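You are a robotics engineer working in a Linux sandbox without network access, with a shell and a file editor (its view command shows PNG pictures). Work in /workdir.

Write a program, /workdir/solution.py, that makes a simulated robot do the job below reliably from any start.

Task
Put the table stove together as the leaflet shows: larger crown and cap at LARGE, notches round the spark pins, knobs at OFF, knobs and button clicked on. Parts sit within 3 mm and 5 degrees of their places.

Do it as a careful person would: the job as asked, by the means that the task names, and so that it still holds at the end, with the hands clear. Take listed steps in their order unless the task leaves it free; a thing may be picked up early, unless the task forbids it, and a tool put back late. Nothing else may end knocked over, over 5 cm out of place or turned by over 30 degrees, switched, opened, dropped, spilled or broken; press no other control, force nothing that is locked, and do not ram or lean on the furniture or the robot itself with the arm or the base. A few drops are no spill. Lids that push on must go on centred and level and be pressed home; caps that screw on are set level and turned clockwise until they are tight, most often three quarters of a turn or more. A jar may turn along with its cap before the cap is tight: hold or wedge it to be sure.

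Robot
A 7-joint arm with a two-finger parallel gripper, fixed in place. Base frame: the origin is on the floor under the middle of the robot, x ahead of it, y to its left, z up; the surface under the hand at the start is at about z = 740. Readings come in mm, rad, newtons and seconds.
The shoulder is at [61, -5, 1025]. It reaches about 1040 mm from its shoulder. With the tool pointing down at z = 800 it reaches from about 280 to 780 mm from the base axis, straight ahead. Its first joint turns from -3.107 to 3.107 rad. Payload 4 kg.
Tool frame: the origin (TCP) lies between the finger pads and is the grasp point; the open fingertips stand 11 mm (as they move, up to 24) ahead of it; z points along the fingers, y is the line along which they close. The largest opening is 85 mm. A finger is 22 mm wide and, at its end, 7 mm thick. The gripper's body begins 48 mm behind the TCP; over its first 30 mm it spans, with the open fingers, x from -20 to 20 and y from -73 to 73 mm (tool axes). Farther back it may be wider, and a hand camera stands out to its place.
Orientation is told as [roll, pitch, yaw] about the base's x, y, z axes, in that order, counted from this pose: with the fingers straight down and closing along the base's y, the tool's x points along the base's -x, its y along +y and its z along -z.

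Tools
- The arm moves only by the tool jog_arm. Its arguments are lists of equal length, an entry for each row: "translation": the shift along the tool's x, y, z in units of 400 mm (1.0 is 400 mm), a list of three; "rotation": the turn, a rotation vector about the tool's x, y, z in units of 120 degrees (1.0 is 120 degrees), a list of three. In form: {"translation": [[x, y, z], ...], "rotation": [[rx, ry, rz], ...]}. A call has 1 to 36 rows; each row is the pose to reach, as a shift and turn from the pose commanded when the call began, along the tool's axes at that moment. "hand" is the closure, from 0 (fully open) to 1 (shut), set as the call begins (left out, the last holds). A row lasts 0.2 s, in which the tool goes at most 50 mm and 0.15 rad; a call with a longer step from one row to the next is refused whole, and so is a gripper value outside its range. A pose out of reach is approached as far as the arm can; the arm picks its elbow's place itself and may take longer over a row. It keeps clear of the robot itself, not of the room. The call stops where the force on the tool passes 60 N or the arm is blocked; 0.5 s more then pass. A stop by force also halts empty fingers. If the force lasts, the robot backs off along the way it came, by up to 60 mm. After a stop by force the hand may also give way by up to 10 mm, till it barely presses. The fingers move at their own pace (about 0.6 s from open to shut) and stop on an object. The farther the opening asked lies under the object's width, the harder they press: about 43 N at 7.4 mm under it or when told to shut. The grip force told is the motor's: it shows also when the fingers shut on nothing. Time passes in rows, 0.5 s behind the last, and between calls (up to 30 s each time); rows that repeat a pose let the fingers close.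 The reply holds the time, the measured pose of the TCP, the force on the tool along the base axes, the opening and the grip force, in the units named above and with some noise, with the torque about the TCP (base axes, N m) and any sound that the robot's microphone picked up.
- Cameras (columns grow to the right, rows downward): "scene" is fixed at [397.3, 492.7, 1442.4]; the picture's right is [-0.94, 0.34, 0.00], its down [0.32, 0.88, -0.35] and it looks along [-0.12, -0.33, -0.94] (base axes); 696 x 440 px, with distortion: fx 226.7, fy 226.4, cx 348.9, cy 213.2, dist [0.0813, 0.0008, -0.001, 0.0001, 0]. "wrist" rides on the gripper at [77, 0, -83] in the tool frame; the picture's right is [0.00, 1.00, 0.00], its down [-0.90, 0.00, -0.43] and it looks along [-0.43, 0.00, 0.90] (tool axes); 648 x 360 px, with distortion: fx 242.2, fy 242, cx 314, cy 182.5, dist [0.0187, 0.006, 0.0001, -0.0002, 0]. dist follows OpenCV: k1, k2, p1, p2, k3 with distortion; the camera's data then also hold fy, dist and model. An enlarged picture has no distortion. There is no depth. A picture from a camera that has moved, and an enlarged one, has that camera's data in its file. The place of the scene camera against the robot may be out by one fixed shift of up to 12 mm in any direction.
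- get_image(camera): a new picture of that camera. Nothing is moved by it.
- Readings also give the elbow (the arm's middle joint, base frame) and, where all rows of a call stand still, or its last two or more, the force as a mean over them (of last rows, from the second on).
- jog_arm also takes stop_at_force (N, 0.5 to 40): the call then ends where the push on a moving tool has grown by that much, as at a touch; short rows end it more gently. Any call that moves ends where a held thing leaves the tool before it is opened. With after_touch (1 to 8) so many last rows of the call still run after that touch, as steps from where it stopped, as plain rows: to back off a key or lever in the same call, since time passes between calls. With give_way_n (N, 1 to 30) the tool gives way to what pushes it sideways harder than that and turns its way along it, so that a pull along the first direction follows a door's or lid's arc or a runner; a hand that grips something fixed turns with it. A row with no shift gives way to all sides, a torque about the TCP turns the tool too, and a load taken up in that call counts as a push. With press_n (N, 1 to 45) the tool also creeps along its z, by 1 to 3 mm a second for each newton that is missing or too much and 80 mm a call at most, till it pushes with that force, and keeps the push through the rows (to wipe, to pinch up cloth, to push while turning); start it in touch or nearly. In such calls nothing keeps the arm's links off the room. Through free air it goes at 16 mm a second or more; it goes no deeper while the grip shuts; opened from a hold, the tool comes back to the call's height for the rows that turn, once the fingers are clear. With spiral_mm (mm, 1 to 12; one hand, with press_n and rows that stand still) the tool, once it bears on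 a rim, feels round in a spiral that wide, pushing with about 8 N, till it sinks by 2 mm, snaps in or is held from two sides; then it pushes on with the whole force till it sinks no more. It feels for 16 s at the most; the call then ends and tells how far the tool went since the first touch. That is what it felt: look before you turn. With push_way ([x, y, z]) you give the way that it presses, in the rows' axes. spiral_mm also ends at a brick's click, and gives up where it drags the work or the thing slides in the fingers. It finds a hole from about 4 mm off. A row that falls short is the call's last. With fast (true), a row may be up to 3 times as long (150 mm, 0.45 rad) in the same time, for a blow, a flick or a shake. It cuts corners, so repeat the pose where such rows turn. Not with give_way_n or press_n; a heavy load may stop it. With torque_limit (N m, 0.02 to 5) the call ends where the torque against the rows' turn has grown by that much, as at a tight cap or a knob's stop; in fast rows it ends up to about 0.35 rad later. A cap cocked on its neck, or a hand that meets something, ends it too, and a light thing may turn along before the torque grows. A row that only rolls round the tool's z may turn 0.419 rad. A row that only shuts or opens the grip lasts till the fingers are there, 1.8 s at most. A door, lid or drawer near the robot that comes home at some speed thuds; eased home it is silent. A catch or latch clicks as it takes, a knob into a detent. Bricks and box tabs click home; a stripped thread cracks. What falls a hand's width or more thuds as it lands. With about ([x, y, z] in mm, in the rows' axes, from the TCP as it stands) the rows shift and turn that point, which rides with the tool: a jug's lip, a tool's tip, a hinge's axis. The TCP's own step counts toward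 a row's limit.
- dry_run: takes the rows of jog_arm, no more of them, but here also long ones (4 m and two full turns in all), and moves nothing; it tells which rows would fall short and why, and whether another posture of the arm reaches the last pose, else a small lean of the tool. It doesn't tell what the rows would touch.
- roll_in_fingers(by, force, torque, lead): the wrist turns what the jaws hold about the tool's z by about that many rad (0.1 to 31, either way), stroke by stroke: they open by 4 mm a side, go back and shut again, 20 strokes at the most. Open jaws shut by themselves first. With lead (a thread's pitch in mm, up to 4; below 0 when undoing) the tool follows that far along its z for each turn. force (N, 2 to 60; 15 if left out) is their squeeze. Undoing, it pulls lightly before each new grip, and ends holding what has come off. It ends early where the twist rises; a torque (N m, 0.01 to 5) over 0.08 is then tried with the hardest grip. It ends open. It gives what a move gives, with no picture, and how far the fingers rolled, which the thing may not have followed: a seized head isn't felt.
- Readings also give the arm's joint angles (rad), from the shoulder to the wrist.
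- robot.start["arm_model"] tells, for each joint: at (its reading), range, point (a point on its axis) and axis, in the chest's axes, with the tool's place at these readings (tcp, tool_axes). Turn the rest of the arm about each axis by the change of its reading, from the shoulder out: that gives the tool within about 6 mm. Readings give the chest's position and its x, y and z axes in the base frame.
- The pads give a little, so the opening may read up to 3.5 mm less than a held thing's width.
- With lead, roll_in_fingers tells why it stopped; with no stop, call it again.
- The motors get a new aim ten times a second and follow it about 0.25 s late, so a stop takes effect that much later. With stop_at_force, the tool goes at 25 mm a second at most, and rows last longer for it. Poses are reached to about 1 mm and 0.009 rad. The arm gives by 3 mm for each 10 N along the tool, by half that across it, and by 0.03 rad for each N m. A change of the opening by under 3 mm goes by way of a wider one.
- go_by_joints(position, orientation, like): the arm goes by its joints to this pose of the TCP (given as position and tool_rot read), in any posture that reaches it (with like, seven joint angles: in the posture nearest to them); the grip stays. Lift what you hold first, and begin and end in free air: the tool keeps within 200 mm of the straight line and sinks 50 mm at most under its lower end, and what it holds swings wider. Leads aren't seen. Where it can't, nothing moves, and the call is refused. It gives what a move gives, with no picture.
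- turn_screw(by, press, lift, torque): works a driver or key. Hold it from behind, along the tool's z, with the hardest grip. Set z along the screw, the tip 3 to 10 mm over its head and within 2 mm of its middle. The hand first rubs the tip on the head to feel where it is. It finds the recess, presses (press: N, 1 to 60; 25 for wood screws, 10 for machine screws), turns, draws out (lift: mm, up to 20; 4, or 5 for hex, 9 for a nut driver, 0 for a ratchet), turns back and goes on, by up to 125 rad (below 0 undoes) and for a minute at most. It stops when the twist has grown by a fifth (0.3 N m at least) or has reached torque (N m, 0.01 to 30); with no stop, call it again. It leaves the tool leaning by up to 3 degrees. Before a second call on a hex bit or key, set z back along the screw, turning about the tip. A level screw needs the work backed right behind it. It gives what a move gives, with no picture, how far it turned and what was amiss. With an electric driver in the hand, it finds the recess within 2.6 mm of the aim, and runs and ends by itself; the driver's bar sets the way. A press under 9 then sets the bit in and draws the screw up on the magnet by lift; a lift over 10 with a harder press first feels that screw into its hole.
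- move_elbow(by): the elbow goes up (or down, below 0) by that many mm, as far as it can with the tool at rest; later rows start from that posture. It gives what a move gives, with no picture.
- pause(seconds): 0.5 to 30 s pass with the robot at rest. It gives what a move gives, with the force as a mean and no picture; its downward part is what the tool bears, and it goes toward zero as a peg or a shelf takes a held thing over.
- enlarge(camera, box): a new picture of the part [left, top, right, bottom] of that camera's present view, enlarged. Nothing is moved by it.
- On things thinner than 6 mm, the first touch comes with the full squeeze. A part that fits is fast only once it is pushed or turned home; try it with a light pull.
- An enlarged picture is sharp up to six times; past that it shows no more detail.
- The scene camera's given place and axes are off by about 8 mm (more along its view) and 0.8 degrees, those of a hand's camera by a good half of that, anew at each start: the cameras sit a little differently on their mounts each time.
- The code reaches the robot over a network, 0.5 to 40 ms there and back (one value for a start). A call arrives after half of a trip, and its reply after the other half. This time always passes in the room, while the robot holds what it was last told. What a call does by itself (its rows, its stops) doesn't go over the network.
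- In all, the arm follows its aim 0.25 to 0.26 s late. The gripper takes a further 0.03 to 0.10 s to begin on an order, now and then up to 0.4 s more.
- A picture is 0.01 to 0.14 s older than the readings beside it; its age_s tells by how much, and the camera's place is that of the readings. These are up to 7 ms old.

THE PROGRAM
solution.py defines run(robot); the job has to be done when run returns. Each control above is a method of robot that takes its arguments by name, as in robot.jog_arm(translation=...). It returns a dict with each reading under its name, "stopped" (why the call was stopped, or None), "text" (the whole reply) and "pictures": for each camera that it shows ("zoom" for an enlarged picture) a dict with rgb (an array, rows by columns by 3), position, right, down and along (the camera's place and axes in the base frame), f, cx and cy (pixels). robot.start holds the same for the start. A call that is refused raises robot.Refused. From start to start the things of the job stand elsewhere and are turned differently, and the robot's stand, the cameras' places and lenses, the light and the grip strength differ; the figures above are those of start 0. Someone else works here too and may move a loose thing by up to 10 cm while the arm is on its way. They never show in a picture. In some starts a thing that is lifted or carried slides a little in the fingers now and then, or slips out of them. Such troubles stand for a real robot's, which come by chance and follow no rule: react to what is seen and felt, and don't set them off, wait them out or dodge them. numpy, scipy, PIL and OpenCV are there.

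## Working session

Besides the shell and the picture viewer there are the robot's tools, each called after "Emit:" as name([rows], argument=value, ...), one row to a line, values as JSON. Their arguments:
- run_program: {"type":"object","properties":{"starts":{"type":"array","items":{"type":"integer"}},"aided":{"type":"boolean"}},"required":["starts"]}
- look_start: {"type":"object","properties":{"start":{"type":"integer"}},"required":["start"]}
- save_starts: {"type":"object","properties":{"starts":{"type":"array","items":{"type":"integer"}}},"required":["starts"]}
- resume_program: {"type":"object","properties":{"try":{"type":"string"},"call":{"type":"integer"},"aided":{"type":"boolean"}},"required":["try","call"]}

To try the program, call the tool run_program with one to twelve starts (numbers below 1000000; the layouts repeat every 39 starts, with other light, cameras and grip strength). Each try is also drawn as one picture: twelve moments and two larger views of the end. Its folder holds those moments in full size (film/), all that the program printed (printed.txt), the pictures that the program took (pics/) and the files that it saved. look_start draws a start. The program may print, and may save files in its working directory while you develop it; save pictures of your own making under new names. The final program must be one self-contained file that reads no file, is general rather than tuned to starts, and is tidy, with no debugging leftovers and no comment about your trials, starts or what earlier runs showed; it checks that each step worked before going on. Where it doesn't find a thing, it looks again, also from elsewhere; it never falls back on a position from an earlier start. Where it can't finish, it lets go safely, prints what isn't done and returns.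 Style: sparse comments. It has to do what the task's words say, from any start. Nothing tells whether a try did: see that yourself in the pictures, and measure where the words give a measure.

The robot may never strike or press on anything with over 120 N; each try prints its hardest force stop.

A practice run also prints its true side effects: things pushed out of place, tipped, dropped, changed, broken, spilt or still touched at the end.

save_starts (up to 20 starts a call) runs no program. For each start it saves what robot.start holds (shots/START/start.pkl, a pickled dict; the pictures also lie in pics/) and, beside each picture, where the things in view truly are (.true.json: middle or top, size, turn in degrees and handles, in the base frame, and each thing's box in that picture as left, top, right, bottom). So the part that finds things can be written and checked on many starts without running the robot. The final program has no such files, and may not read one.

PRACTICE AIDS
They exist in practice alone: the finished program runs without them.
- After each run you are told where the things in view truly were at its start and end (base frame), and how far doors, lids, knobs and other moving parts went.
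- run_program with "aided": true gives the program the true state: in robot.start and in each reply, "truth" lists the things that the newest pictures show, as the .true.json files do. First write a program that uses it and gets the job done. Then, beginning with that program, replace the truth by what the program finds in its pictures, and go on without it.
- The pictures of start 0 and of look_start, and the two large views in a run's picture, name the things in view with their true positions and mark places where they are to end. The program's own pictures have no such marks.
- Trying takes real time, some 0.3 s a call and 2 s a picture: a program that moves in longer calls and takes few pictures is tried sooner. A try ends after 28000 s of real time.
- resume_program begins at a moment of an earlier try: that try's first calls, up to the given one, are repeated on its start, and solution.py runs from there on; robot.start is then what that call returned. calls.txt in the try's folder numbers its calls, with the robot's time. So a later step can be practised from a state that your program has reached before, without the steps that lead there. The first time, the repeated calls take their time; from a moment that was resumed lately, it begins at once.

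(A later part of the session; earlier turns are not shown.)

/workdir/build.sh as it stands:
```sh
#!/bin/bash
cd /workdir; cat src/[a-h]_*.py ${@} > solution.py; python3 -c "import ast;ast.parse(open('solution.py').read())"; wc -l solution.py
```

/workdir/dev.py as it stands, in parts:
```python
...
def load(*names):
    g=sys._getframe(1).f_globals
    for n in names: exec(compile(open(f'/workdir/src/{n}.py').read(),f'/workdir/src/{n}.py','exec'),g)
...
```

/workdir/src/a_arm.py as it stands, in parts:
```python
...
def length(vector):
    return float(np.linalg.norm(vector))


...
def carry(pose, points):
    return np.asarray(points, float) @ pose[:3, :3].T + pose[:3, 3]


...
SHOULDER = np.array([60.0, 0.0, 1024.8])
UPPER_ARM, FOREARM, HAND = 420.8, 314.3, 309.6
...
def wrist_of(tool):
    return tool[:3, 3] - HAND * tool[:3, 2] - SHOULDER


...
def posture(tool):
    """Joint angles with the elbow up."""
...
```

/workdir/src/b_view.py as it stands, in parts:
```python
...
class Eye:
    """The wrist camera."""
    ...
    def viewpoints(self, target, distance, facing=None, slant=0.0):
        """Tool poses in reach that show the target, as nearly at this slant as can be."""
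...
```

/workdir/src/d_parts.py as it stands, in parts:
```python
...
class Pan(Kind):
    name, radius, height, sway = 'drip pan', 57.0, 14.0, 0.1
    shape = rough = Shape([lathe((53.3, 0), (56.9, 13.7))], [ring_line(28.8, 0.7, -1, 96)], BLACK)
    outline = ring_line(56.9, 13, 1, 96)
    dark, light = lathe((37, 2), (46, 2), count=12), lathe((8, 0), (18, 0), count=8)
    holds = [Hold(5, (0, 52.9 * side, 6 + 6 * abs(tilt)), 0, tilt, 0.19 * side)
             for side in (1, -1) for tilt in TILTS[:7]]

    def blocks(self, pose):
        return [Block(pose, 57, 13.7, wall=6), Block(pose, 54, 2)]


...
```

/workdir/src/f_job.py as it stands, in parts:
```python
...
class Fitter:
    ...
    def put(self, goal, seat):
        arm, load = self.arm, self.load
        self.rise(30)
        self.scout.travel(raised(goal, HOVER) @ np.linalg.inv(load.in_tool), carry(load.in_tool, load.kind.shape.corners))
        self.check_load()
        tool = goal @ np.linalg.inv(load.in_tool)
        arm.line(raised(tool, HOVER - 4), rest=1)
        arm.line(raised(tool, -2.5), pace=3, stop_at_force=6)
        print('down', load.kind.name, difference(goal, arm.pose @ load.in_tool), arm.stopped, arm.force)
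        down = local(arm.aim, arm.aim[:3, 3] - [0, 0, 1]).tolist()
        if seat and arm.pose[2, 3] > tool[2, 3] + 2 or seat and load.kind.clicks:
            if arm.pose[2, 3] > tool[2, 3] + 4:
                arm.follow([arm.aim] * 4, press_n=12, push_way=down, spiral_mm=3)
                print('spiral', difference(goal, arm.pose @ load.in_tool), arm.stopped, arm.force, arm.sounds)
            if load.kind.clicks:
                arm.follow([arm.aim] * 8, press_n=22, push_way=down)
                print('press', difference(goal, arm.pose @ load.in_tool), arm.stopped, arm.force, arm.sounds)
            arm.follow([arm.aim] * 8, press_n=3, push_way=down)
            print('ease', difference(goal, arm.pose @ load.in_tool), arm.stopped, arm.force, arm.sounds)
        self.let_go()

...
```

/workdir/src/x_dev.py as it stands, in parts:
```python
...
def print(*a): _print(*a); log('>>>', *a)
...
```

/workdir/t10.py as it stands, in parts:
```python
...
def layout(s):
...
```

Emit:
run_program(starts=[0], aided=true)

```text
start 0: the program ran to its end; ended at 408 s after 291 calls; force stops 0; side effects: none; picture: runs/016_start0/film.png
truly, at the start (base frame, mm): table stove middle [445.0, 84.0, 780.0], turned -89.0 degrees; drip pan middle [361.0, 550.0, 751.0], turned -90.0 degrees; large notched crown middle [698.0, 349.0, 750.0], turned -27.0 degrees; large flame cap middle [493.0, 377.0, 750.0], turned -90.0 degrees; square pan support middle [541.0, 527.0, 767.0], turned -90.0 degrees; knob bezel middle [405.0, 370.0, 753.0], turned -90.0 degrees; drip pan middle [352.0, -405.0, 751.0], turned 39.0 degrees; small notched crown middle [673.0, -226.0, 750.0], turned 169.0 degrees; small flame cap middle [539.0, -224.0, 750.0], turned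 -122.0 degrees; square pan support middle [540.0, -364.0, 767.0], turned -89.0 degrees; knob bezel middle [403.0, -208.0, 753.0], turned -89.0 degrees; pointer knob middle [410.0, 433.0, 756.0], turned -148.0 degrees; pointer knob middle [344.0, -210.0, 756.0], turned 75.0 degrees; spark button middle [414.0, -276.0, 751.0], turned 110.0 degrees; small burner tray middle [464.0, -313.0, 745.0], turned -89.0 degrees; stove leaflet middle [774.0, 68.0, 873.0], turned -85.0 degrees
truly, at the end (base frame, mm): table stove middle [445.0, 84.0, 780.0], turned -89.0 degrees; drip pan middle [464.0, 195.0, 802.0], turned -82.0 degrees; large notched crown middle [463.0, 194.0, 813.0], turned -179.0 degrees; large flame cap middle [463.0, 194.0, 825.0], turned -70.0 degrees; square pan support middle [463.0, 195.0, 818.0], turned -89.0 degrees; knob bezel middle [336.0, 192.0, 797.0], turned -59.0 degrees; drip pan middle [467.0, -27.0, 802.0], turned 18.0 degrees; small notched crown middle [466.0, -26.0, 813.0], turned 179.0 degrees; small flame cap middle [465.0, -26.0, 825.0], turned -119.0 degrees; square pan support middle [465.0, -26.0, 818.0], turned -89.0 degrees; knob bezel middle [339.0, -27.0, 797.0], turned -99.0 degrees; pointer knob middle [337.0, 192.0, 813.0], turned -89.0 degrees; pointer knob middle [340.0, -28.0, 813.0], turned -89.0 degrees; spark button middle [338.0, 82.0, 805.0], turned 127.0 degrees; stove leaflet middle [774.0, 68.0, 873.0], turned -85.0 degrees; large burner tray middle [465.0, 475.0, 745.0], turned -90.0 degrees
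line, as far along as the tool got [ 1.1 -3.4  0.9]
down large cap [ 0.87  0.56  0.37 -0.    0.   -0.  ] stopped in row 11: the force on the tool changed by as much as was asked; the commanded pose now lies on the row's line, as far along as the tool got [-0.1  0.2 -0.7]
down small cap [-0.43 -0.18  0.5  -0.   -0.    0.  ] stopped in row 11: the force on the tool changed by as much as was asked; the commanded pose now lies on the row's line, as far along as the tool got [1.8 0.  0.6]
down pan support [ 0.53  0.59  0.52  0.01  0.   -0.  ] stopped in row 11: the force on the tool changed by as much as was asked; the commanded pose now lies on the row's line, as far along as the tool got [-0.2  0.  -0.3]
down pan support [ 0.44  0.08  0.46 -0.   -0.   -0.  ] stopped in row 11: the force on the tool changed by as much as was asked; the commanded pose now lies on the row's line, as far along as the tool got [ 1.7  0.7 -5.4]
down knob bezel [ 0.93 -1.21  5.55 -0.01 -0.01  0.  ] stopped in row 10: the force on the tool changed by as much as was asked; the commanded pose now lies on the row's line, as far along as the tool got [-0.4 -0.8  1.7]
spiral [ 0.36 -0.08  1.   -0.   -0.04 -0.01] stopped in row 4: it sank and bears again, or is held from two sides; the commanded pose is now the measured one [0.31 0.53 7.82] []
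ease [ 0.31 -0.1   0.89 -0.   -0.03 -0.01] None [-0.07 -0.22  2.97] []
down knob bezel [ 1.03 -0.15  0.32 -0.   -0.   -0.  ] None [-0.4 -0.3  4.5]
down knob [ 0.18 -0.22 -1.82  0.   -0.01  0.  ] None [ 0.9 -0.4  1.1]
press [ 0.1  -0.22 -1.82  0.   -0.01  0.  ] None [-1.47 -3.52 19.73] ['snap']
ease [ 0.1  -0.22 -1.82  0.   -0.01  0.  ] None [ 1.7  -1.88  4.23] ['snap']
down knob [-0.1  -0.51 -1.58  0.   -0.01 -0.  ] stopped in row 11: the force on the tool changed by as much as was asked; the commanded pose now lies on the row's line, as far along as the tool got [-2.8 -0.9 -0.4]
press [-0.09 -0.61 -1.56 -0.   -0.01 -0.  ] None [-6.58 -1.25 20.16] ['snap', 'snap']
ease [-0.19 -0.52 -1.57  0.   -0.01 -0.  ] None [-4.47 -1.4   4.64] ['snap', 'snap']
down spark button [ 0.45 -0.27  0.75  0.    0.   -0.  ] stopped in row 11: the force on the tool changed by as much as was asked; the commanded pose now lies on the row's line, as far along as the tool got [-0.4  0.1  1.2]
press [ 0.49 -0.71 -0.45  0.    0.    0.  ] None [-3.02 -1.14 19.55] ['snap', 'snap', 'snap']
ease [ 0.57 -0.63 -0.55  0.01 -0.    0.  ] None [-0.81 -0.46  4.41] ['snap', 'snap', 'snap']
```

View /workdir/runs/016_start0/film.png

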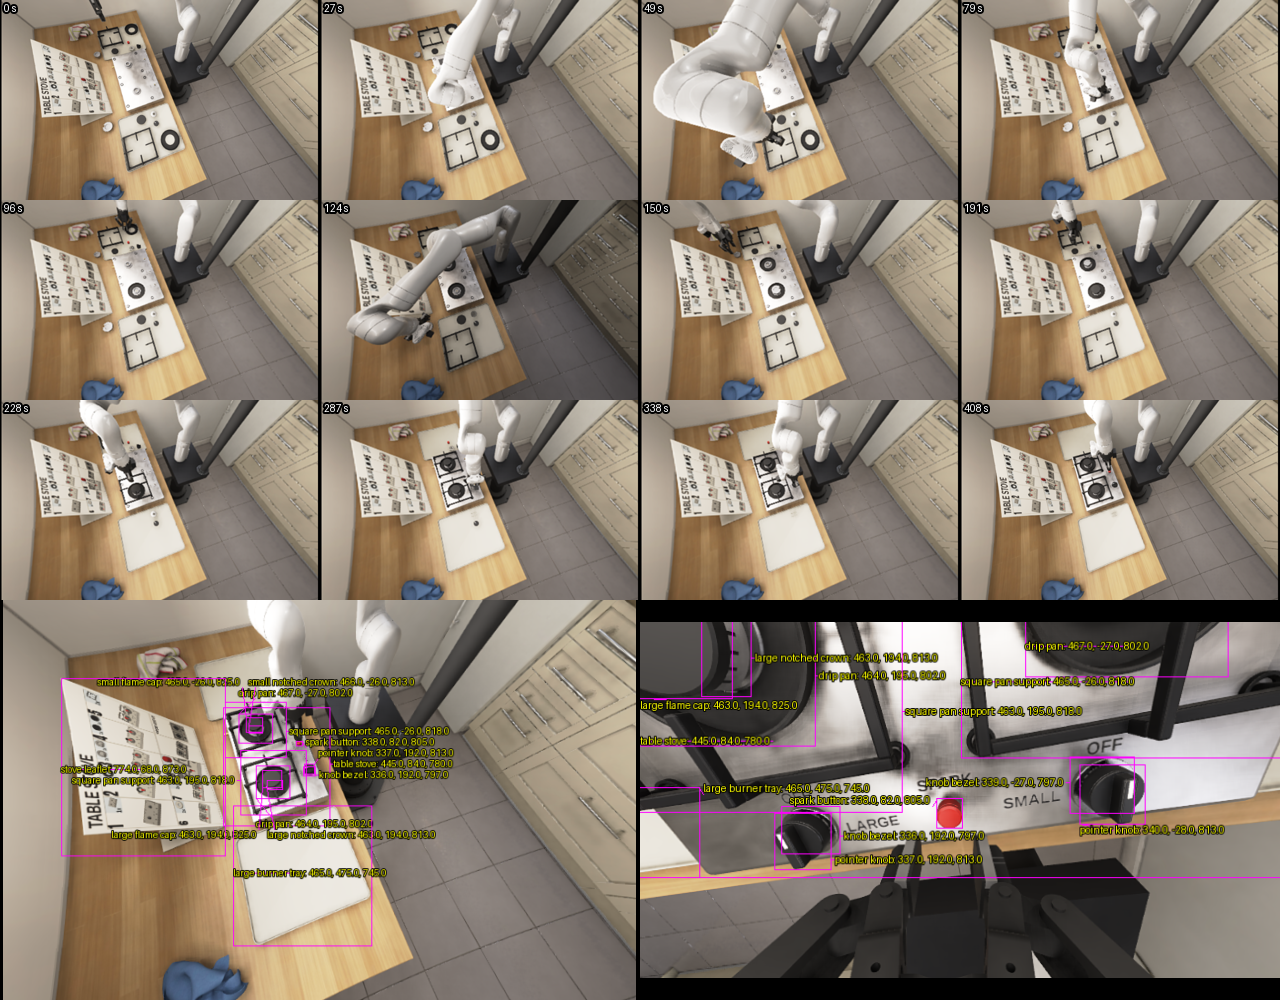

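```bash
cd /workdir/runs/016_start0; grep -v '^  ' log.txt | grep -v 'examine<scan' | cut -c1-210; tail -1 log.txt; ls | head -5
```

```text
42 recognise<examine<locate drip pan score 1.00 sight 1.00 swell -0.0 [-0.   0.   0.   0.2  0.1 -0.4] [360.2 550.6 743.6] lean 1.0 TRUE d=[-0.7  0.5 -0.4] yaw 0 tilt 0
45 pick<fill<work drip pan score 0.91 sight 1.00 swell 0.1 [ 0.   0.  -0.2 -0.9 -0.3 -0. ] [360.2 550.6 743.4] lean 0.5 TRUE d=[-0.7  0.6 -0.6] yaw -0 tilt 0
48 measure_load<pick<fill drip pan score 0.54 sight 0.73 swell 0.4 [ 0.1 -0.8 -0.7 -0.  -1.   0.1] [359.  549.7 743. ] lean 1.0 TRUE d=[-2.1 -0.3 -1. ] yaw -0 tilt 0
50 measure_load<pick<fill drip pan score 0.70 sight 0.68 swell 0.0 [-0.  -1.8 -0.   0.7  0.3 -0. ] [359.3 548.5 743.9] lean 0.3 TRUE d=[-0.7  0.4 -0.1] yaw -0 tilt 0
53 measure_load<check_load<put drip pan score 0.10 sight 0.71 swell 0.0 [ 2.4 -0.2  3.4  6.1  2.7  0. ] [464.3 192.4 827. ] lean 6.6 TRUE d=[ 5.7 -1.3 15. ] yaw -0 tilt 19
>>> down drip pan [ 1.02  0.83  6.11 -0.   -0.01 -0.  ] stopped in row 11: the force on the tool changed by as much as was asked; the commanded pose now lies on the row's line, as far along as the tool got [ 1.
>>> spiral [ 4.25  1.15  6.04 -0.01  0.    0.03] stopped in row 4: it sank and bears again, or is held from two sides; the commanded pose is now the measured one [ 1.6  -1.17  7.16] []
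>>> ease [ 4.55  0.94  5.89 -0.01  0.    0.03] None [-1.65 -1.96  2.03] []
60 fill<work<run drip pan score 0.60 sight 0.83 swell 0.1 [ 0.8  1.   0.1 -0.  -0.   0. ] [463.5 195.2 794.5] lean 0.0 TRUE d=[-0.5  0.2 -0.5] yaw 0 tilt 0
63 recognise<examine<locate drip pan score 0.77 sight 1.00 swell 0.0 [-0.  -0.  -0.  -0.2 -0.1 -0.5] [ 351.3 -405.3  744.1] lean 1.4 TRUE d=[-0.7 -0.1  0.1] yaw -0 tilt 0
66 pick<fill<work drip pan score 0.72 sight 1.00 swell 0.1 [-0.  -0.  -0.3  1.2  0.1 -0. ] [ 351.3 -405.3  743.7] lean 0.3 TRUE d=[-0.7 -0.3 -0.3] yaw -0 tilt 0
69 measure_load<pick<fill drip pan score 0.57 sight 0.71 swell 0.0 [ 0.1 -0.7 -0.4 -0.2 -0.1  0. ] [ 351.1 -405.5  743.6] lean 0.1 TRUE d=[-0.9 -0.5 -0.4] yaw 0 tilt 0
71 measure_load<pick<fill drip pan score 0.51 sight 0.67 swell 0.1 [-2.  -0.7 -1.7 -0.3 -0.9 -0. ] [ 349.  -405.5  744.1] lean 0.3 TRUE d=[-1.  -0.5  0.1] yaw 0 tilt 0
74 measure_load<check_load<put drip pan score 0.13 sight 0.68 swell 0.1 [ 0.8 -0.5  3.4  9.1  7.3 -0. ] [463.1 -22.6 824.3] lean 12.0 TRUE d=[-3.4  1.1 10.2] yaw 0 tilt 16
>>> down drip pan [ 3.35  1.22 -0.31  0.01  0.    0.  ] None [ 0.6 -1.4  3.3]
79 fill<work<run drip pan score 0.83 sight 0.80 swell 0.2 [ 0.5 -0.5 -0.1 -0.1 -0.  -0. ] [466.2 -26.5 794.3] lean 0.1 TRUE d=[-0.8  0.5 -0.7] yaw 0 tilt 0
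82 recognise<examine<locate large crown score 1.00 sight 1.00 swell -0.1 [-0.2 -0.5  0.  -2.   0.8  0.1] [697.7 348.9 739.7] lean 0.4 TRUE d=[-0.3 -0.2 -0.3] yaw 0 tilt 0
85 pick<fill<work large crown score 0.99 sight 1.00 swell -0.1 [-0.1 -0.1 -0.8 -0.4  0.1 -0. ] [697.6 348.8 738.9] lean 0.1 TRUE d=[-0.4 -0.2 -1.1] yaw 0 tilt 0
88 measure_load<pick<fill large crown score 0.95 sight 1.00 swell 0.1 [ 0.5 -0.1 -0.   0.1 -0.2 -0.1] [697.  348.8 739.1] lean 0.1 TRUE d=[-1.  -0.2 -0.9] yaw 0 tilt 0
90 measure_load<pick<fill large crown score 0.94 sight 0.79 swell 0.1 [ 0.9 -0.1  0.3  0.6  0.1 -0.2] [696.8 348.7 739.5] lean 0.2 TRUE d=[-1.2 -0.3 -0.5] yaw 0 tilt 0
94 measure_load<check_load<put large crown score 0.95 sight 0.79 swell 0.1 [0. 0. 0. 0. 0. 0.] [461.6 194.9 836.7] lean 0.1 TRUE d=[-0.4 -0.1 -0.3] yaw -0 tilt 0
>>> down large crown [-0.83  0.49 -0.2   0.    0.   -0.  ] stopped in row 11: the force on the tool changed by as much as was asked; the commanded pose now lies on the row's line, as far along as the tool got [
99 fill<work<run large crown score 0.97 sight 1.00 swell 0.0 [ 0.3  0.1 -0.4  0.   0.   0.1] [462.6 194.  802.3] lean 0.0 TRUE d=[-0.4 -0.  -0.7] yaw -0 tilt 0
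101 recognise<examine<locate small crown score 0.99 sight 1.00 swell -0.2 [ 0.3 -0.2  0.1 -0.8 -1.   0. ] [ 672.7 -226.4  739.9] lean 0.4 TRUE d=[-0.3 -0.3 -0.1] yaw -0 tilt 0
104 pick<fill<work small crown score 0.99 sight 1.00 swell -0.1 [ 0.1 -0.1 -0.3 -0.3 -0.3  0. ] [ 672.6 -226.2  739.7] lean 0.0 TRUE d=[-0.4 -0.2 -0.3] yaw -0 tilt 0
107 measure_load<pick<fill small crown score 0.90 sight 1.00 swell 0.1 [ 1.1 -0.3 -0.2  0.1 -0.1 -0.1] [ 672.5 -226.   739.6] lean 0.0 TRUE d=[-0.5  0.  -0.4] yaw -0 tilt 0
109 measure_load<pick<fill small crown score 0.89 sight 0.79 swell 0.0 [ 1.2  1.4 -0.6  0.3 -0.2 -0.6] [ 673.1 -225.   739.5] lean 0.3 TRUE d=[ 0.1  0.  -0.5] yaw 0 tilt 0
112 measure_load<check_load<put small crown score 0.92 sight 0.79 swell 0.0 [ 0. -0. -0. -0.  0. -0.] [463.4 -26.4 836.5] lean 0.4 TRUE d=[-0.6  0.7 -0.5] yaw -0 tilt 0
>>> down small crown [-1.36 -0.18 -0.09  0.    0.01 -0.  ] stopped in row 11: the force on the tool changed by as much as was asked; the commanded pose now lies on the row's line, as far along as the tool got [
117 fill<work<run small crown score 0.95 sight 1.00 swell 0.0 [ 0.  -0.8 -0.1  0.  -0.  -0.7] [465.9 -25.1 802.6] lean 0.0 TRUE d=[-0.1 -0.1 -0.4] yaw 0 tilt 0
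119 recognise<examine<locate large cap score 1.00 sight 1.00 swell 0.0 [ 0.   0.1  0.   0.5 -0.1  0.2] [492.4 377.6 742.9] lean 0.9 TRUE d=[-0.6  0.6 -1.5] yaw -0 tilt 0
122 pick<fill<work large cap score 0.99 sight 1.00 swell -0.4 [-0.1 -0.1  0.8 -1.2  1.1  0. ] [492.3 377.5 743.6] lean 0.8 TRUE d=[-0.6  0.6 -0.8] yaw 0 tilt 0
125 measure_load<pick<fill large cap score 0.93 sight 1.00 swell -0.1 [ 1.   0.4 -0.5 -0.3  0.3  0. ] [492.6 377.6 743.4] lean 0.6 TRUE d=[-0.3  0.7 -1. ] yaw -0 tilt 0
127 measure_load<pick<fill large cap score 0.93 sight 0.77 swell -0.1 [-0.   0.9 -0.5 -0.   0.8 -0. ] [491.2 378.3 743.7] lean 0.7 TRUE d=[ 0.2  0.3 -0.7] yaw 0 tilt 1
130 measure_load<check_load<put large cap score 0.80 sight 0.77 swell -0.1 [-0.  -0.1 -0.1 -0.   0.1  0. ] [464.1 193.2 853.7] lean 0.2 TRUE d=[ 0.1  0.3 -0.7] yaw 0 tilt 0
>>> down large cap [ 0.87  0.56  0.37 -0.    0.   -0.  ] stopped in row 11: the force on the tool changed by as much as was asked; the commanded pose now lies on the row's line, as far along as the tool got [-0
135 fill<work<run large cap score 0.37 sight 1.00 swell 0.0 [ 0.1  0.4  0.   0.4  0.3 -0. ] [462.9 194.4 818.4] lean 0.5 TRUE d=[-0.1  0.4 -1. ] yaw 0 tilt 0
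137 recognise<examine<locate small cap score 1.00 sight 1.00 swell 0.0 [ 0.1 -0.1  0.2 -0.9 -1.  -0.2] [ 538.3 -223.5  743. ] lean 1.0 TRUE d=[-0.8  0.5 -1.4] yaw -0 tilt 0
140 pick<fill<work small cap score 0.86 sight 1.00 swell 0.3 [-0.2  0.1 -0.6  0.8  1.6  0. ] [ 538.2 -223.4  742.4] lean 1.0 TRUE d=[-0.8  0.5 -2. ] yaw 0 tilt 0
143 measure_load<pick<fill small cap score 0.68 sight 1.00 swell 0.3 [ 1.1 -0.8  0.5  0.2  0.4 -0. ] [ 538.3 -223.4  742.9] lean 0.5 TRUE d=[-0.6  0.6 -1.5] yaw -0 tilt 0
145 measure_load<pick<fill small cap score 0.60 sight 0.77 swell 0.2 [ 1.4 -0.3  0.6  0.3  0.2  0. ] [ 538.9 -222.6  743.1] lean 0.5 TRUE d=[-0.1  0.3 -1.3] yaw -0 tilt 0
148 measure_load<check_load<put small cap score 0.80 sight 0.78 swell 0.2 [-0.  -0.  -0.   0.2 -0.   0. ] [464.4 -23.7 852.8] lean 0.2 TRUE d=[-0.6  0.4 -0.6] yaw -0 tilt 0
>>> down small cap [-0.43 -0.18  0.5  -0.   -0.    0.  ] stopped in row 11: the force on the tool changed by as much as was asked; the commanded pose now lies on the row's line, as far along as the tool got [1.
153 fill<work<run small cap score 0.40 sight 1.00 swell 0.1 [-1.5  0.5  0.1  0.1  0.7  0. ] [464.5 -25.5 818.5] lean 0.7 TRUE d=[-0.4  0.5 -0.9] yaw 0 tilt 0
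156 recognise<examine<locate pan support score 0.99 sight 1.00 swell -0.0 [-0. -0.  0. -0.  0. -0.] [540.5 527.7 743.8] lean 0.0 TRUE d=[-0.5  0.7 -0.1] yaw 0 tilt 0
159 pick<fill<work pan support score 0.90 sight 1.00 swell -0.1 [-0.1 -0.3 -0.2  0.  -0.  -0. ] [540.4 527.4 743.6] lean 0.0 TRUE d=[-0.6  0.4 -0.3] yaw -0 tilt 0
162 measure_load<pick<fill pan support score 0.91 sight 0.81 swell -0.1 [ 1.6 -0.5 -0.2  0.1 -0.1 -0.1] [540.6 527.4 743.6] lean 0.0 TRUE d=[-0.3  0.4 -0.3] yaw -0 tilt 0
164 measure_load<pick<fill pan support score 0.91 sight 0.77 swell -0.1 [ 2.4  1.1  0.2  0.2 -0.1 -0. ] [541.  528.  743.7] lean 0.1 TRUE d=[ 0.  -0.  -1.2] yaw 0 tilt 0
167 measure_load<check_load<put pan support score 0.82 sight 0.77 swell -0.1 [-0.1  0.  -0.1 -0.  -0.1  0. ] [462.8 191.8 828.5] lean 0.2 TRUE d=[-0.2 -0.1 -0.5] yaw -0 tilt 0
>>> down pan support [ 0.53  0.59  0.52  0.01  0.   -0.  ] stopped in row 11: the force on the tool changed by as much as was asked; the commanded pose now lies on the row's line, as far along as the tool got [
172 fill<work<run pan support score 0.83 sight 0.86 swell -0.0 [-0.4  0.7  0.3  0.1  0.  -0.1] [462.5 194.7 794.6] lean 0.1 TRUE d=[-0.5  0.7 -0.3] yaw -0 tilt 0
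175 recognise<examine<locate pan support score 0.98 sight 1.00 swell -0.0 [-0.  0. -0.  0.  0.  0.] [ 539.8 -363.4  743.6] lean 0.0 TRUE d=[-0.2  0.5 -0.4] yaw -0 tilt 0
178 pick<fill<work pan support score 0.96 sight 1.00 swell -0.1 [ 0.  -0.   0.1  0.  -0.  -0. ] [ 539.8 -363.5  743.7] lean 0.0 TRUE d=[-0.2  0.5 -0.3] yaw -0 tilt 0
181 measure_load<pick<fill pan support score 0.93 sight 0.81 swell -0.1 [ 1.4 -0.3 -0.2  0.1 -0.  -0.1] [ 540.  -363.4  743.8] lean 0.1 TRUE d=[ 0.1  0.6 -0.1] yaw -0 tilt 0
183 measure_load<pick<fill pan support score 0.91 sight 0.78 swell -0.1 [ 1.4  0.5 -0.3  0.1 -0.1 -0.1] [ 539.9 -362.8  743.8] lean 0.0 TRUE d=[-0.   0.2 -1.1] yaw -0 tilt 0
186 measure_load<check_load<put pan support score 0.81 sight 0.78 swell -0.1 [-0.1 -0.  -0.1 -0.  -0.  -0. ] [465.6 -25.  827.1] lean 0.2 TRUE d=[-0.5  0.  -0.9] yaw 0 tilt 0
>>> down pan support [ 0.44  0.08  0.46 -0.   -0.   -0.  ] stopped in row 11: the force on the tool changed by as much as was asked; the commanded pose now lies on the row's line, as far along as the tool got [
191 fill<work<run pan support score 0.85 sight 0.86 swell -0.1 [-1.   0.4  0.1 -0.   0.  -0. ] [465.  -25.5 794.5] lean 0.0 TRUE d=[ 0.   0.5 -0.5] yaw -0 tilt 0
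193 recognise<examine<locate knob bezel score 0.94 sight 1.00 swell 0.0 [ 0.   0.1  0.2  1.8 -0.3  0. ] [404.3 370.8 751.3] lean 3.5 TRUE d=[-0.7  0.7  0.7] yaw 0 tilt 0
196 pick<fill<work knob bezel score 0.88 sight 1.00 swell 0.0 [ 0.1 -0.2 -0.5 -3.  -0.9 -0. ] [404.4 370.6 750.8] lean 0.8 TRUE d=[-0.6  0.6  0.2] yaw 0 tilt 0
199 measure_load<pick<fill knob bezel score 0.82 sight 1.00 swell 0.0 [ 1.3 -0.1 -0.4  0.3 -0.2  0. ] [404.6 370.4 750.3] lean 0.2 TRUE d=[-0.4  0.4 -0.3] yaw 0 tilt 0
201 measure_load<pick<fill knob bezel score 0.86 sight 0.80 swell 0.0 [-0.4  1.  -0.6  0.3 -0.2  0. ] [403.2 371.3 750.4] lean 0.2 TRUE d=[-0.8  0.3 -1.2] yaw 0 tilt 0
204 measure_load<check_load<put knob bezel score 0.90 sight 0.80 swell 0.0 [ 0. -0.  0.  0.  0. -0.] [335.1 192.7 827.8] lean 0.3 TRUE d=[-0.9 -0.3 -0.8] yaw 0 tilt 1
>>> down knob bezel [ 0.93 -1.21  5.55 -0.01 -0.01  0.  ] stopped in row 10: the force on the tool changed by as much as was asked; the commanded pose now lies on the row's line, as far along as the tool got [-
>>> spiral [ 0.36 -0.08  1.   -0.   -0.04 -0.01] stopped in row 4: it sank and bears again, or is held from two sides; the commanded pose is now the measured one [0.31 0.53 7.82] []
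>>> ease [ 0.31 -0.1   0.89 -0.   -0.03 -0.01] None [-0.07 -0.22  2.97] []
211 fill<work<run knob bezel score 0.82 sight 1.00 swell 0.0 [-0.5  0.4  0.4  0.4 -0.1 -0. ] [335.3 192.3 794.8] lean 0.4 TRUE d=[-0.7  0.3  0.2] yaw 0 tilt 0
213 recognise<examine<locate knob bezel score 0.89 sight 1.00 swell 0.0 [ 0.  -0.1 -0.2 -1.  -0.5  0. ] [ 401.8 -208.1  751.6] lean 4.8 TRUE d=[-1.  -0.2  1. ] yaw -0 tilt 0
216 pick<fill<work knob bezel score 0.89 sight 1.00 swell 0.0 [ 0.4 -0.1 -0.7 -2.2 -4.6  0. ] [ 402.1 -208.2  750.8] lean 0.4 TRUE d=[-0.9 -0.2  0.2] yaw -0 tilt 0
219 measure_load<pick<fill knob bezel score 0.90 sight 1.00 swell 0.0 [ 0.8 -0.7 -0.3 -0.1 -0.5  0. ] [ 402.2 -207.9  750.6] lean 0.4 TRUE d=[-0.8  0.1 -0. ] yaw -0 tilt 0
221 measure_load<pick<fill knob bezel score 0.85 sight 0.81 swell 0.0 [ 0.3 -1.4 -0.4 -0.2 -0.4  0. ] [ 401.7 -208.6  750.8] lean 0.4 TRUE d=[-0.3  0.4 -0.8] yaw -0 tilt 0
224 measure_load<check_load<put knob bezel score 0.80 sight 0.81 swell 0.0 [ 0.  -0.1  0.1 -0.2 -0.  -0. ] [337.3 -25.  826.9] lean 0.1 TRUE d=[-0.7 -0.  -0.7] yaw 0 tilt 1
>>> down knob bezel [ 1.03 -0.15  0.32 -0.   -0.   -0.  ] None [-0.4 -0.3  4.5]
229 fill<work<run knob bezel score 0.89 sight 1.00 swell 0.0 [ 0.5  0.2  1.1 -0.8  0.7 -0. ] [339.5 -27.6 795.5] lean 1.0 TRUE d=[-0.4 -0.6  0.9] yaw 0 tilt 0
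231 recognise<examine<locate knob score 1.00 sight 1.00 swell 0.1 [-0.1 -0.  -0.2 -0.2  0.3  0.1] [409.4 433.7 743. ] lean 0.1 TRUE d=[-0.6  0.7 -0.5] yaw -0 tilt 0
234 pick<fill<work knob score 0.93 sight 1.00 swell 0.3 [ 0.  -0.1 -0.6 -0.2 -0.1 -0.4] [409.3 433.6 742.4] lean 0.3 TRUE d=[-0.6  0.7 -1.1] yaw -1 tilt 0
237 measure_load<pick<fill knob score 0.76 sight 0.68 swell 0.1 [1.1 0.  0.5 0.  0.1 0.2] [409.2 433.8 742.8] lean 0.2 TRUE d=[-0.8  0.8 -0.7] yaw -1 tilt 0
239 measure_load<pick<fill knob score 0.90 sight 0.56 swell -0.1 [ 0.7  0.5 -0.7  0.  -0.2 -0.2] [409.4 434.4 741.9] lean 0.2 TRUE d=[-0.7  1.4 -1.6] yaw 0 tilt 0
242 measure_load<check_load<put knob score 0.93 sight 0.51 swell -0.1 [-0.6 -0.1 -0.8 -0.1 -1.4  0.1] [335.8 191.8 832.2] lean 1.3 TRUE d=[-1.5  0.8 -2.3] yaw 0 tilt 0
>>> down knob [ 0.18 -0.22 -1.82  0.   -0.01  0.  ] None [ 0.9 -0.4  1.1]
>>> press [ 0.1  -0.22 -1.82  0.   -0.01  0.  ] None [-1.47 -3.52 19.73] ['snap']
>>> ease [ 0.1  -0.22 -1.82  0.   -0.01  0.  ] None [ 1.7  -1.88  4.23] ['snap']
249 fill<work<run knob score 0.62 sight 1.00 swell -0.0 [-0.1  0.2  0.1 -0.   0.2  0.1] [335.8 192.4 799.4] lean 0.2 TRUE d=[-1.1  0.5 -1.1] yaw -0 tilt 0
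251 recognise<examine<locate knob score 0.98 sight 1.00 swell 0.1 [ 0.  -0.   0.1 -0.  -0.1  0.1] [ 343.2 -209.5  742.9] lean 0.2 TRUE d=[-0.8  0.5 -0.6] yaw -0 tilt 0
255 pick<fill<work knob score 0.89 sight 1.00 swell -0.0 [-0.1  0.   0.3 -0.   0.2 -0. ] [ 343.2 -209.5  743.2] lean 0.2 TRUE d=[-0.8  0.5 -0.3] yaw -0 tilt 0
258 measure_load<pick<fill knob score 0.70 sight 0.72 swell 0.2 [-0.1 -0.1 -0.3  0.1  0.2 -0.1] [ 343.8 -209.9  742.8] lean 0.2 TRUE d=[-0.3  0.1 -0.7] yaw -0 tilt 0
260 measure_load<pick<fill knob score 0.90 sight 0.54 swell 0.0 [-1.2 -0.5 -1.5  0.1 -0.4 -0.4] [ 344.4 -209.2  741.9] lean 0.4 TRUE d=[ 0.4 -0.3 -2.6] yaw -1 tilt 0
264 measure_load<check_load<put knob score 0.96 sight 0.54 swell 0.0 [-0.3  0.  -0.2  0.2 -1.5 -0.1] [335.9 -27.8 833.5] lean 1.2 TRUE d=[-2.3  0.2 -3. ] yaw -0 tilt 1
>>> down knob [-0.1  -0.51 -1.58  0.   -0.01 -0.  ] stopped in row 11: the force on the tool changed by as much as was asked; the commanded pose now lies on the row's line, as far along as the tool got [-2.8 -0
>>> press [-0.09 -0.61 -1.56 -0.   -0.01 -0.  ] None [-6.58 -1.25 20.16] ['snap', 'snap']
>>> ease [-0.19 -0.52 -1.57  0.   -0.01 -0.  ] None [-4.47 -1.4   4.64] ['snap', 'snap']
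271 fill<work<run knob score 0.66 sight 1.00 swell 0.0 [-0.1  0.   0.5 -0.   0.2  0.3] [338.9 -27.7 799.9] lean 0.2 TRUE d=[-1.1  0.3 -0.6] yaw 0 tilt 0
273 recognise<examine<locate spark button score 1.00 sight 1.00 swell 0.1 [ 0.   0.   0.6  0.  -0.  -0.3] [ 413.7 -275.9  743. ] lean 1.3 TRUE d=[-0.2  0.  -1.2] yaw 0 tilt 0
276 pick<fill<work spark button score 0.99 sight 1.00 swell -0.1 [-0.1  0.1  0.5  0.5  0.4 -0. ] [ 413.6 -275.8  743.5] lean 1.9 TRUE d=[-0.2  0.1 -0.7] yaw 0 tilt 0
279 measure_load<pick<fill spark button score 0.78 sight 1.00 swell -0.2 [ 0.8 -0.7 -0.5 -0.1 -0.1 -0. ] [ 413.8 -275.7  743.3] lean 0.1 TRUE d=[-0.2  0.3 -0.9] yaw 0 tilt 0
281 measure_load<pick<fill spark button score 0.89 sight 0.55 swell -0.1 [ 0.7 -0.9 -0.7  0.  -0.1  0. ] [ 413.7 -276.   743.3] lean 0.0 TRUE d=[-0.3  0.  -0.9] yaw 0 tilt 0
284 measure_load<check_load<put spark button score 0.88 sight 0.56 swell -0.1 [-0.3  0.2 -0.4  0.1  0.5 -0. ] [335.2  82.1 829.3] lean 0.5 TRUE d=[-0.7  0.2 -1.9] yaw 0 tilt 0
>>> down spark button [ 0.45 -0.27  0.75  0.    0.   -0.  ] stopped in row 11: the force on the tool changed by as much as was asked; the commanded pose now lies on the row's line, as far along as the tool got 
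>>> press [ 0.49 -0.71 -0.45  0.    0.    0.  ] None [-3.02 -1.14 19.55] ['snap', 'snap', 'snap']
>>> ease [ 0.57 -0.63 -0.55  0.01 -0.    0.  ] None [-0.81 -0.46  4.41] ['snap', 'snap', 'snap']
291 fill<work<run spark button score 0.98 sight 1.00 swell -0.3 [-0.   0.2 -0.2 -0.1 -0.  -0. ] [337.4  82.5 797.2] lean 0.1 TRUE d=[-0.7  0.5 -1. ] yaw 0 tilt 0
cpu 15.365518526 calls 291
cpu 15.365518526 calls 291
calls.txt
f0020_recognise.jpg
f0021_recognise.jpg
f0022_recognise.jpg
f0023_recognise.jpg
```

```bash
cd /workdir; sed -i 's/0, tilt, 0.19 \* side)/0, tilt, -0.19 * side)/' src/d_parts.py; sed -i "s/print('down'/log('down'/; s/print('spiral'/log('spiral'/; s/print('press'/log('press'/; s/print('ease'/log('ease'/; s/arm.stopped, arm.force/bool(arm.stopped), arm.force/" src/f_job.py; ./build.sh src/x_dev.py
cat > t14.py <<'E'
from t10 import *
for s in range(39):
    w=layout(s); cam=np.array(json.load(open(f'shots/{s}/pics/000_scene.json'))['position'])
    E=Eye.__new__(Eye); best=1e9
    for x,y in ((420, 130), (400, -120), (0, -170), (-400, -120), (-420, 130),(-410,0),(410,0)):
        tool=next(E.viewpoints(carry(w.table,[x,y,0]),350)); q=posture(tool)
        wr=wrist_of(tool)+SHOULDER; el=SHOULDER+UPPER_ARM*np.array([math.sin(q[1])*math.cos(q[0]),math.sin(q[1])*math.sin(q[0]),math.cos(q[1])])
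        best=min(best,min(length(el*t+wr*(1-t)-cam) for t in np.linspace(0,1,9)))
    print(s,cam.round(),round(best),end=' | ')
E
python3 t14.py
```

```text
1284 solution.py
0 [ 397.  493. 1442.] 170 | 1 [ 235.  496. 1447.] 195 | 2 [ 227.  490. 1444.] 218 | 3 [ 233. -496. 1444.] 228 | 4 [  63.  494. 1446.] 256 | 5 [ 409. -490. 1445.] 232 | 6 [ 398.  640. 1441.] 270 | 7 [ 396.  492. 1443.] 194 | 8 [ 402.  489. 1443.] 191 | 9 [ 394.  643. 1283.] 231 | 10 [  58.  491. 1442.] 232 | 11 [ 232. -496. 1444.] 199 | 12 [  64.  492. 1447.] 274 | 13 [ 222.  494. 1442.] 173 | 14 [ 395. -641. 1441.] 282 | 15 [ 408. -484. 1447.] 485 | 16 [ 221.  488. 1444.] 257 | 17 [ 396.  492. 1442.] 196 | 18 [  59.  507. 1444.] 137 | 19 [ 400. -491. 1442.] 198 | 20 [  59.  505. 1443.] 148 | 21 [  63.  492. 1445.] 258 | 22 [ 222.  501. 1441.] 232 | 23 [  66.  497. 1448.] 292 | 24 [  60.  492. 1443.] 315 | 25 [  64.  494. 1445.] 313 | 26 [ 412. -484. 1290.] 488 | 27 [  54.  495. 1442.] 131 | 28 [ 232.  497. 1442.] 192 | 29 [ 398.  494. 1441.] 296 | 30 [  61.  493. 1445.] 289 | 31 [ 213.  644. 1442.] 166 | 32 [  65.  495. 1447.] 305 | 33 [ 394.  642. 1443.] 307 | 34 [  62.  493. 1444.] 326 | 35 [ 394.  643. 1281.] 306 | 36 [ 216.  645. 1442.] 193 | 37 [  63.  494. 1445.] 280 | 38 [ 399. -492. 1442.] 204 | 
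```

Emit:
run_program(starts=[1,2,3,4], aided=true)

```text
start 1: the program ran to its end; ended at 88 s after 65 calls; force stops 0; side effects: none; picture: runs/017_start1/film.png
truly, at the start (base frame, mm): table stove middle [478.0, 81.0, 780.0], turned -90.0 degrees; drip pan middle [361.0, 550.0, 751.0], turned -90.0 degrees; large notched crown middle [620.0, 362.0, 754.0], turned -165.0 degrees; large flame cap middle [493.0, 377.0, 750.0], turned -90.0 degrees; square pan support middle [541.0, 527.0, 767.0], turned -90.0 degrees; knob bezel middle [405.0, 370.0, 753.0], turned -90.0 degrees; drip pan middle [349.0, -394.0, 751.0], turned -150.0 degrees; small notched crown middle [668.0, -224.0, 750.0], turned 8.0 degrees; small flame cap middle [490.0, -194.0, 750.0], turned 142.0 degrees; square pan support middle [553.0, -443.0, 766.0], turned -178.0 degrees; knob bezel middle [405.0, -210.0, 753.0], turned -90.0 degrees; pointer knob middle [333.0, 415.0, 756.0], turned 65.0 degrees; pointer knob middle [324.0, -207.0, 756.0], turned 19.0 degrees; spark button middle [311.0, -278.0, 751.0], turned -164.0 degrees; small burner tray middle [465.0, -315.0, 745.0], turned -90.0 degrees
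truly, at the end (base frame, mm): table stove middle [478.0, 81.0, 780.0], turned -90.0 degrees; drip pan middle [477.0, 261.0, 809.0], turned -45.0 degrees; large notched crown middle [620.0, 362.0, 754.0], turned -165.0 degrees; large flame cap middle [493.0, 377.0, 750.0], turned -90.0 degrees; square pan support middle [541.0, 527.0, 767.0], turned -90.0 degrees; knob bezel middle [405.0, 370.0, 753.0], turned -90.0 degrees; drip pan middle [349.0, -394.0, 751.0], turned -150.0 degrees; small notched crown middle [668.0, -224.0, 750.0], turned 8.0 degrees; small flame cap middle [490.0, -194.0, 750.0], turned 142.0 degrees; square pan support middle [553.0, -443.0, 766.0], turned -178.0 degrees; knob bezel middle [405.0, -210.0, 753.0], turned -90.0 degrees; pointer knob middle [333.0, 415.0, 756.0], turned 65.0 degrees; pointer knob middle [324.0, -207.0, 756.0], turned 19.0 degrees; spark button middle [311.0, -278.0, 751.0], turned -164.0 degrees; small burner tray middle [465.0, -315.0, 745.0], turned -90.0 degrees
the arm was stopped on its way: out of reach
the arm was stopped on its way: out of reach
the arm was stopped on its way: out of reach
the arm was stopped on its way: out of reach
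the arm was stopped on its way: out of reach

start 2: the program ran to its end; ended at 94 s after 70 calls; force stops 0; side effects: none; picture: runs/017_start2/film.png
truly, at the start (base frame, mm): table stove middle [460.0, 30.0, 780.0], turned -90.0 degrees; drip pan middle [373.0, 509.0, 751.0], turned -178.0 degrees; large notched crown middle [585.0, 327.0, 754.0], turned 145.0 degrees; large flame cap middle [493.0, 327.0, 750.0], turned -90.0 degrees; square pan support middle [541.0, 477.0, 767.0], turned -90.0 degrees; knob bezel middle [405.0, 320.0, 753.0], turned -90.0 degrees; drip pan middle [361.0, -440.0, 751.0], turned -90.0 degrees; small notched crown middle [590.0, -236.0, 754.0], turned 28.0 degrees; small flame cap middle [493.0, -267.0, 750.0], turned -90.0 degrees; square pan support middle [541.0, -417.0, 767.0], turned -90.0 degrees; knob bezel middle [405.0, -260.0, 753.0], turned -90.0 degrees; pointer knob middle [346.0, 383.0, 756.0], turned 61.0 degrees; pointer knob middle [328.0, -276.0, 756.0], turned -50.0 degrees; spark button middle [412.0, -348.0, 751.0], turned 157.0 degrees; small burner tray middle [465.0, -365.0, 745.0], turned -90.0 degrees
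truly, at the end (base frame, mm): table stove middle [460.0, 30.0, 780.0], turned -90.0 degrees; drip pan middle [480.0, 141.0, 802.0], turned -129.0 degrees; large notched crown middle [585.0, 327.0, 754.0], turned 145.0 degrees; large flame cap middle [493.0, 327.0, 750.0], turned -90.0 degrees; square pan support middle [541.0, 477.0, 767.0], turned -90.0 degrees; knob bezel middle [405.0, 320.0, 753.0], turned -90.0 degrees; drip pan middle [361.0, -440.0, 751.0], turned -90.0 degrees; small notched crown middle [590.0, -236.0, 754.0], turned 28.0 degrees; small flame cap middle [493.0, -267.0, 750.0], turned -90.0 degrees; square pan support middle [541.0, -417.0, 767.0], turned -90.0 degrees; knob bezel middle [405.0, -260.0, 753.0], turned -90.0 degrees; pointer knob middle [346.0, 383.0, 756.0], turned 61.0 degrees; pointer knob middle [328.0, -276.0, 756.0], turned -50.0 degrees; spark button middle [412.0, -348.0, 751.0], turned 157.0 degrees; small burner tray middle [465.0, -365.0, 745.0], turned -90.0 degrees
the arm was stopped on its way: out of reach
the arm was stopped on its way: out of reach
the arm was stopped on its way: out of reach
the arm was stopped on its way: out of reach
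the arm was stopped on its way: out of reach

start 3: the program ran to its end; ended at 373 s after 265 calls; force stops 0; side effects: none; picture: runs/017_start3/film.png
truly, at the start (base frame, mm): table stove middle [460.0, -21.0, 780.0], turned -91.0 degrees; drip pan middle [361.0, 450.0, 751.0], turned -90.0 degrees; large notched crown middle [722.0, 277.0, 750.0], turned -146.0 degrees; large flame cap middle [477.0, 258.0, 750.0], turned -164.0 degrees; square pan support middle [552.0, 507.0, 766.0], turned -103.0 degrees; knob bezel middle [405.0, 270.0, 753.0], turned -90.0 degrees; drip pan middle [361.0, -490.0, 751.0], turned -90.0 degrees; small notched crown middle [577.0, -289.0, 754.0], turned 10.0 degrees; small flame cap middle [493.0, -317.0, 750.0], turned -90.0 degrees; square pan support middle [541.0, -515.0, 766.0], turned -74.0 degrees; knob bezel middle [405.0, -310.0, 753.0], turned -90.0 degrees; pointer knob middle [420.0, 330.0, 756.0], turned -120.0 degrees; pointer knob middle [342.0, -321.0, 756.0], turned -116.0 degrees; spark button middle [418.0, -354.0, 751.0], turned 156.0 degrees; stove leaflet middle [779.0, -116.0, 873.0], turned -88.0 degrees; large burner tray middle [465.0, 375.0, 745.0], turned -90.0 degrees
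truly, at the end (base frame, mm): table stove middle [460.0, -21.0, 780.0], turned -91.0 degrees; drip pan middle [483.0, 89.0, 802.0], turned -50.0 degrees; large notched crown middle [484.0, 89.0, 813.0], turned 179.0 degrees; large flame cap middle [484.0, 89.0, 825.0], turned -157.0 degrees; drip pan middle [477.0, -132.0, 802.0], turned -79.0 degrees; small notched crown middle [478.0, -131.0, 813.0], turned 179.0 degrees; small flame cap middle [477.0, -131.0, 825.0], turned -112.0 degrees; square pan support middle [523.0, -518.0, 766.0], turned -92.0 degrees; knob bezel middle [405.0, -310.0, 753.0], turned -90.0 degrees; pointer knob middle [342.0, -321.0, 756.0], turned -116.0 degrees; spark button middle [418.0, -354.0, 751.0], turned 156.0 degrees; small burner tray middle [465.0, -415.0, 745.0], turned -90.0 degrees; striped cloth middle [752.0, -595.0, 763.0]
the large cap has moved
the arm was stopped on its way: stopped in row 10: the held thing left the tool; the commanded pose is now the measured one
the arm was stopped on its way: stopped in row 7: the held thing left the tool; the commanded pose is now the measured one
the arm was stopped on its way: stopped in row 1: the held thing left the tool; the commanded pose is now the measured one
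the arm was stopped on its way: stopped in row 4: the held thing left the tool; the commanded pose is now the measured one
the arm was stopped on its way: stopped in row 4: the held thing left the tool; the commanded pose is now the measured one

start 4: the program ran to its end; ended at 90 s after 71 calls; force stops 0; side effects: none; picture: runs/017_start4/film.png
truly, at the start (base frame, mm): table stove middle [410.0, 80.0, 780.0], turned -90.0 degrees; drip pan middle [304.0, 475.0, 751.0], turned 91.0 degrees; large notched crown middle [636.0, 385.0, 750.0], turned 154.0 degrees; large flame cap middle [443.0, 377.0, 750.0], turned -90.0 degrees; square pan support middle [491.0, 527.0, 767.0], turned -90.0 degrees; knob bezel middle [355.0, 370.0, 753.0], turned -90.0 degrees; drip pan middle [311.0, -390.0, 751.0], turned -90.0 degrees; small notched crown middle [626.0, -177.0, 750.0], turned -34.0 degrees; small flame cap middle [447.0, -194.0, 750.0], turned 138.0 degrees; square pan support middle [491.0, -367.0, 767.0], turned -90.0 degrees; knob bezel middle [355.0, -210.0, 753.0], turned -90.0 degrees; pointer knob middle [293.0, 378.0, 756.0], turned -67.0 degrees; pointer knob middle [299.0, -219.0, 756.0], turned 118.0 degrees; spark button middle [380.0, -297.0, 751.0], turned -137.0 degrees
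truly, at the end (base frame, mm): table stove middle [410.0, 80.0, 780.0], turned -90.0 degrees; drip pan middle [429.0, 191.0, 802.0], turned 79.0 degrees; large notched crown middle [636.0, 385.0, 750.0], turned 154.0 degrees; large flame cap middle [443.0, 377.0, 750.0], turned -90.0 degrees; square pan support middle [491.0, 527.0, 767.0], turned -90.0 degrees; knob bezel middle [355.0, 370.0, 753.0], turned -90.0 degrees; drip pan middle [311.0, -390.0, 751.0], turned -90.0 degrees; small notched crown middle [626.0, -177.0, 750.0], turned -34.0 degrees; small flame cap middle [447.0, -194.0, 750.0], turned 138.0 degrees; square pan support middle [491.0, -367.0, 767.0], turned -90.0 degrees; knob bezel middle [355.0, -210.0, 753.0], turned -90.0 degrees; pointer knob middle [293.0, 378.0, 756.0], turned -67.0 degrees; pointer knob middle [299.0, -219.0, 756.0], turned 118.0 degrees; spark button middle [380.0, -297.0, 751.0], turned -137.0 degrees; small burner tray middle [415.0, -315.0, 745.0], turned -90.0 degrees
the arm was stopped on its way: out of reach
the arm was stopped on its way: out of reach
the arm was stopped on its way: out of reach
the arm was stopped on its way: out of reach
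the arm was stopped on its way: out of reach
```

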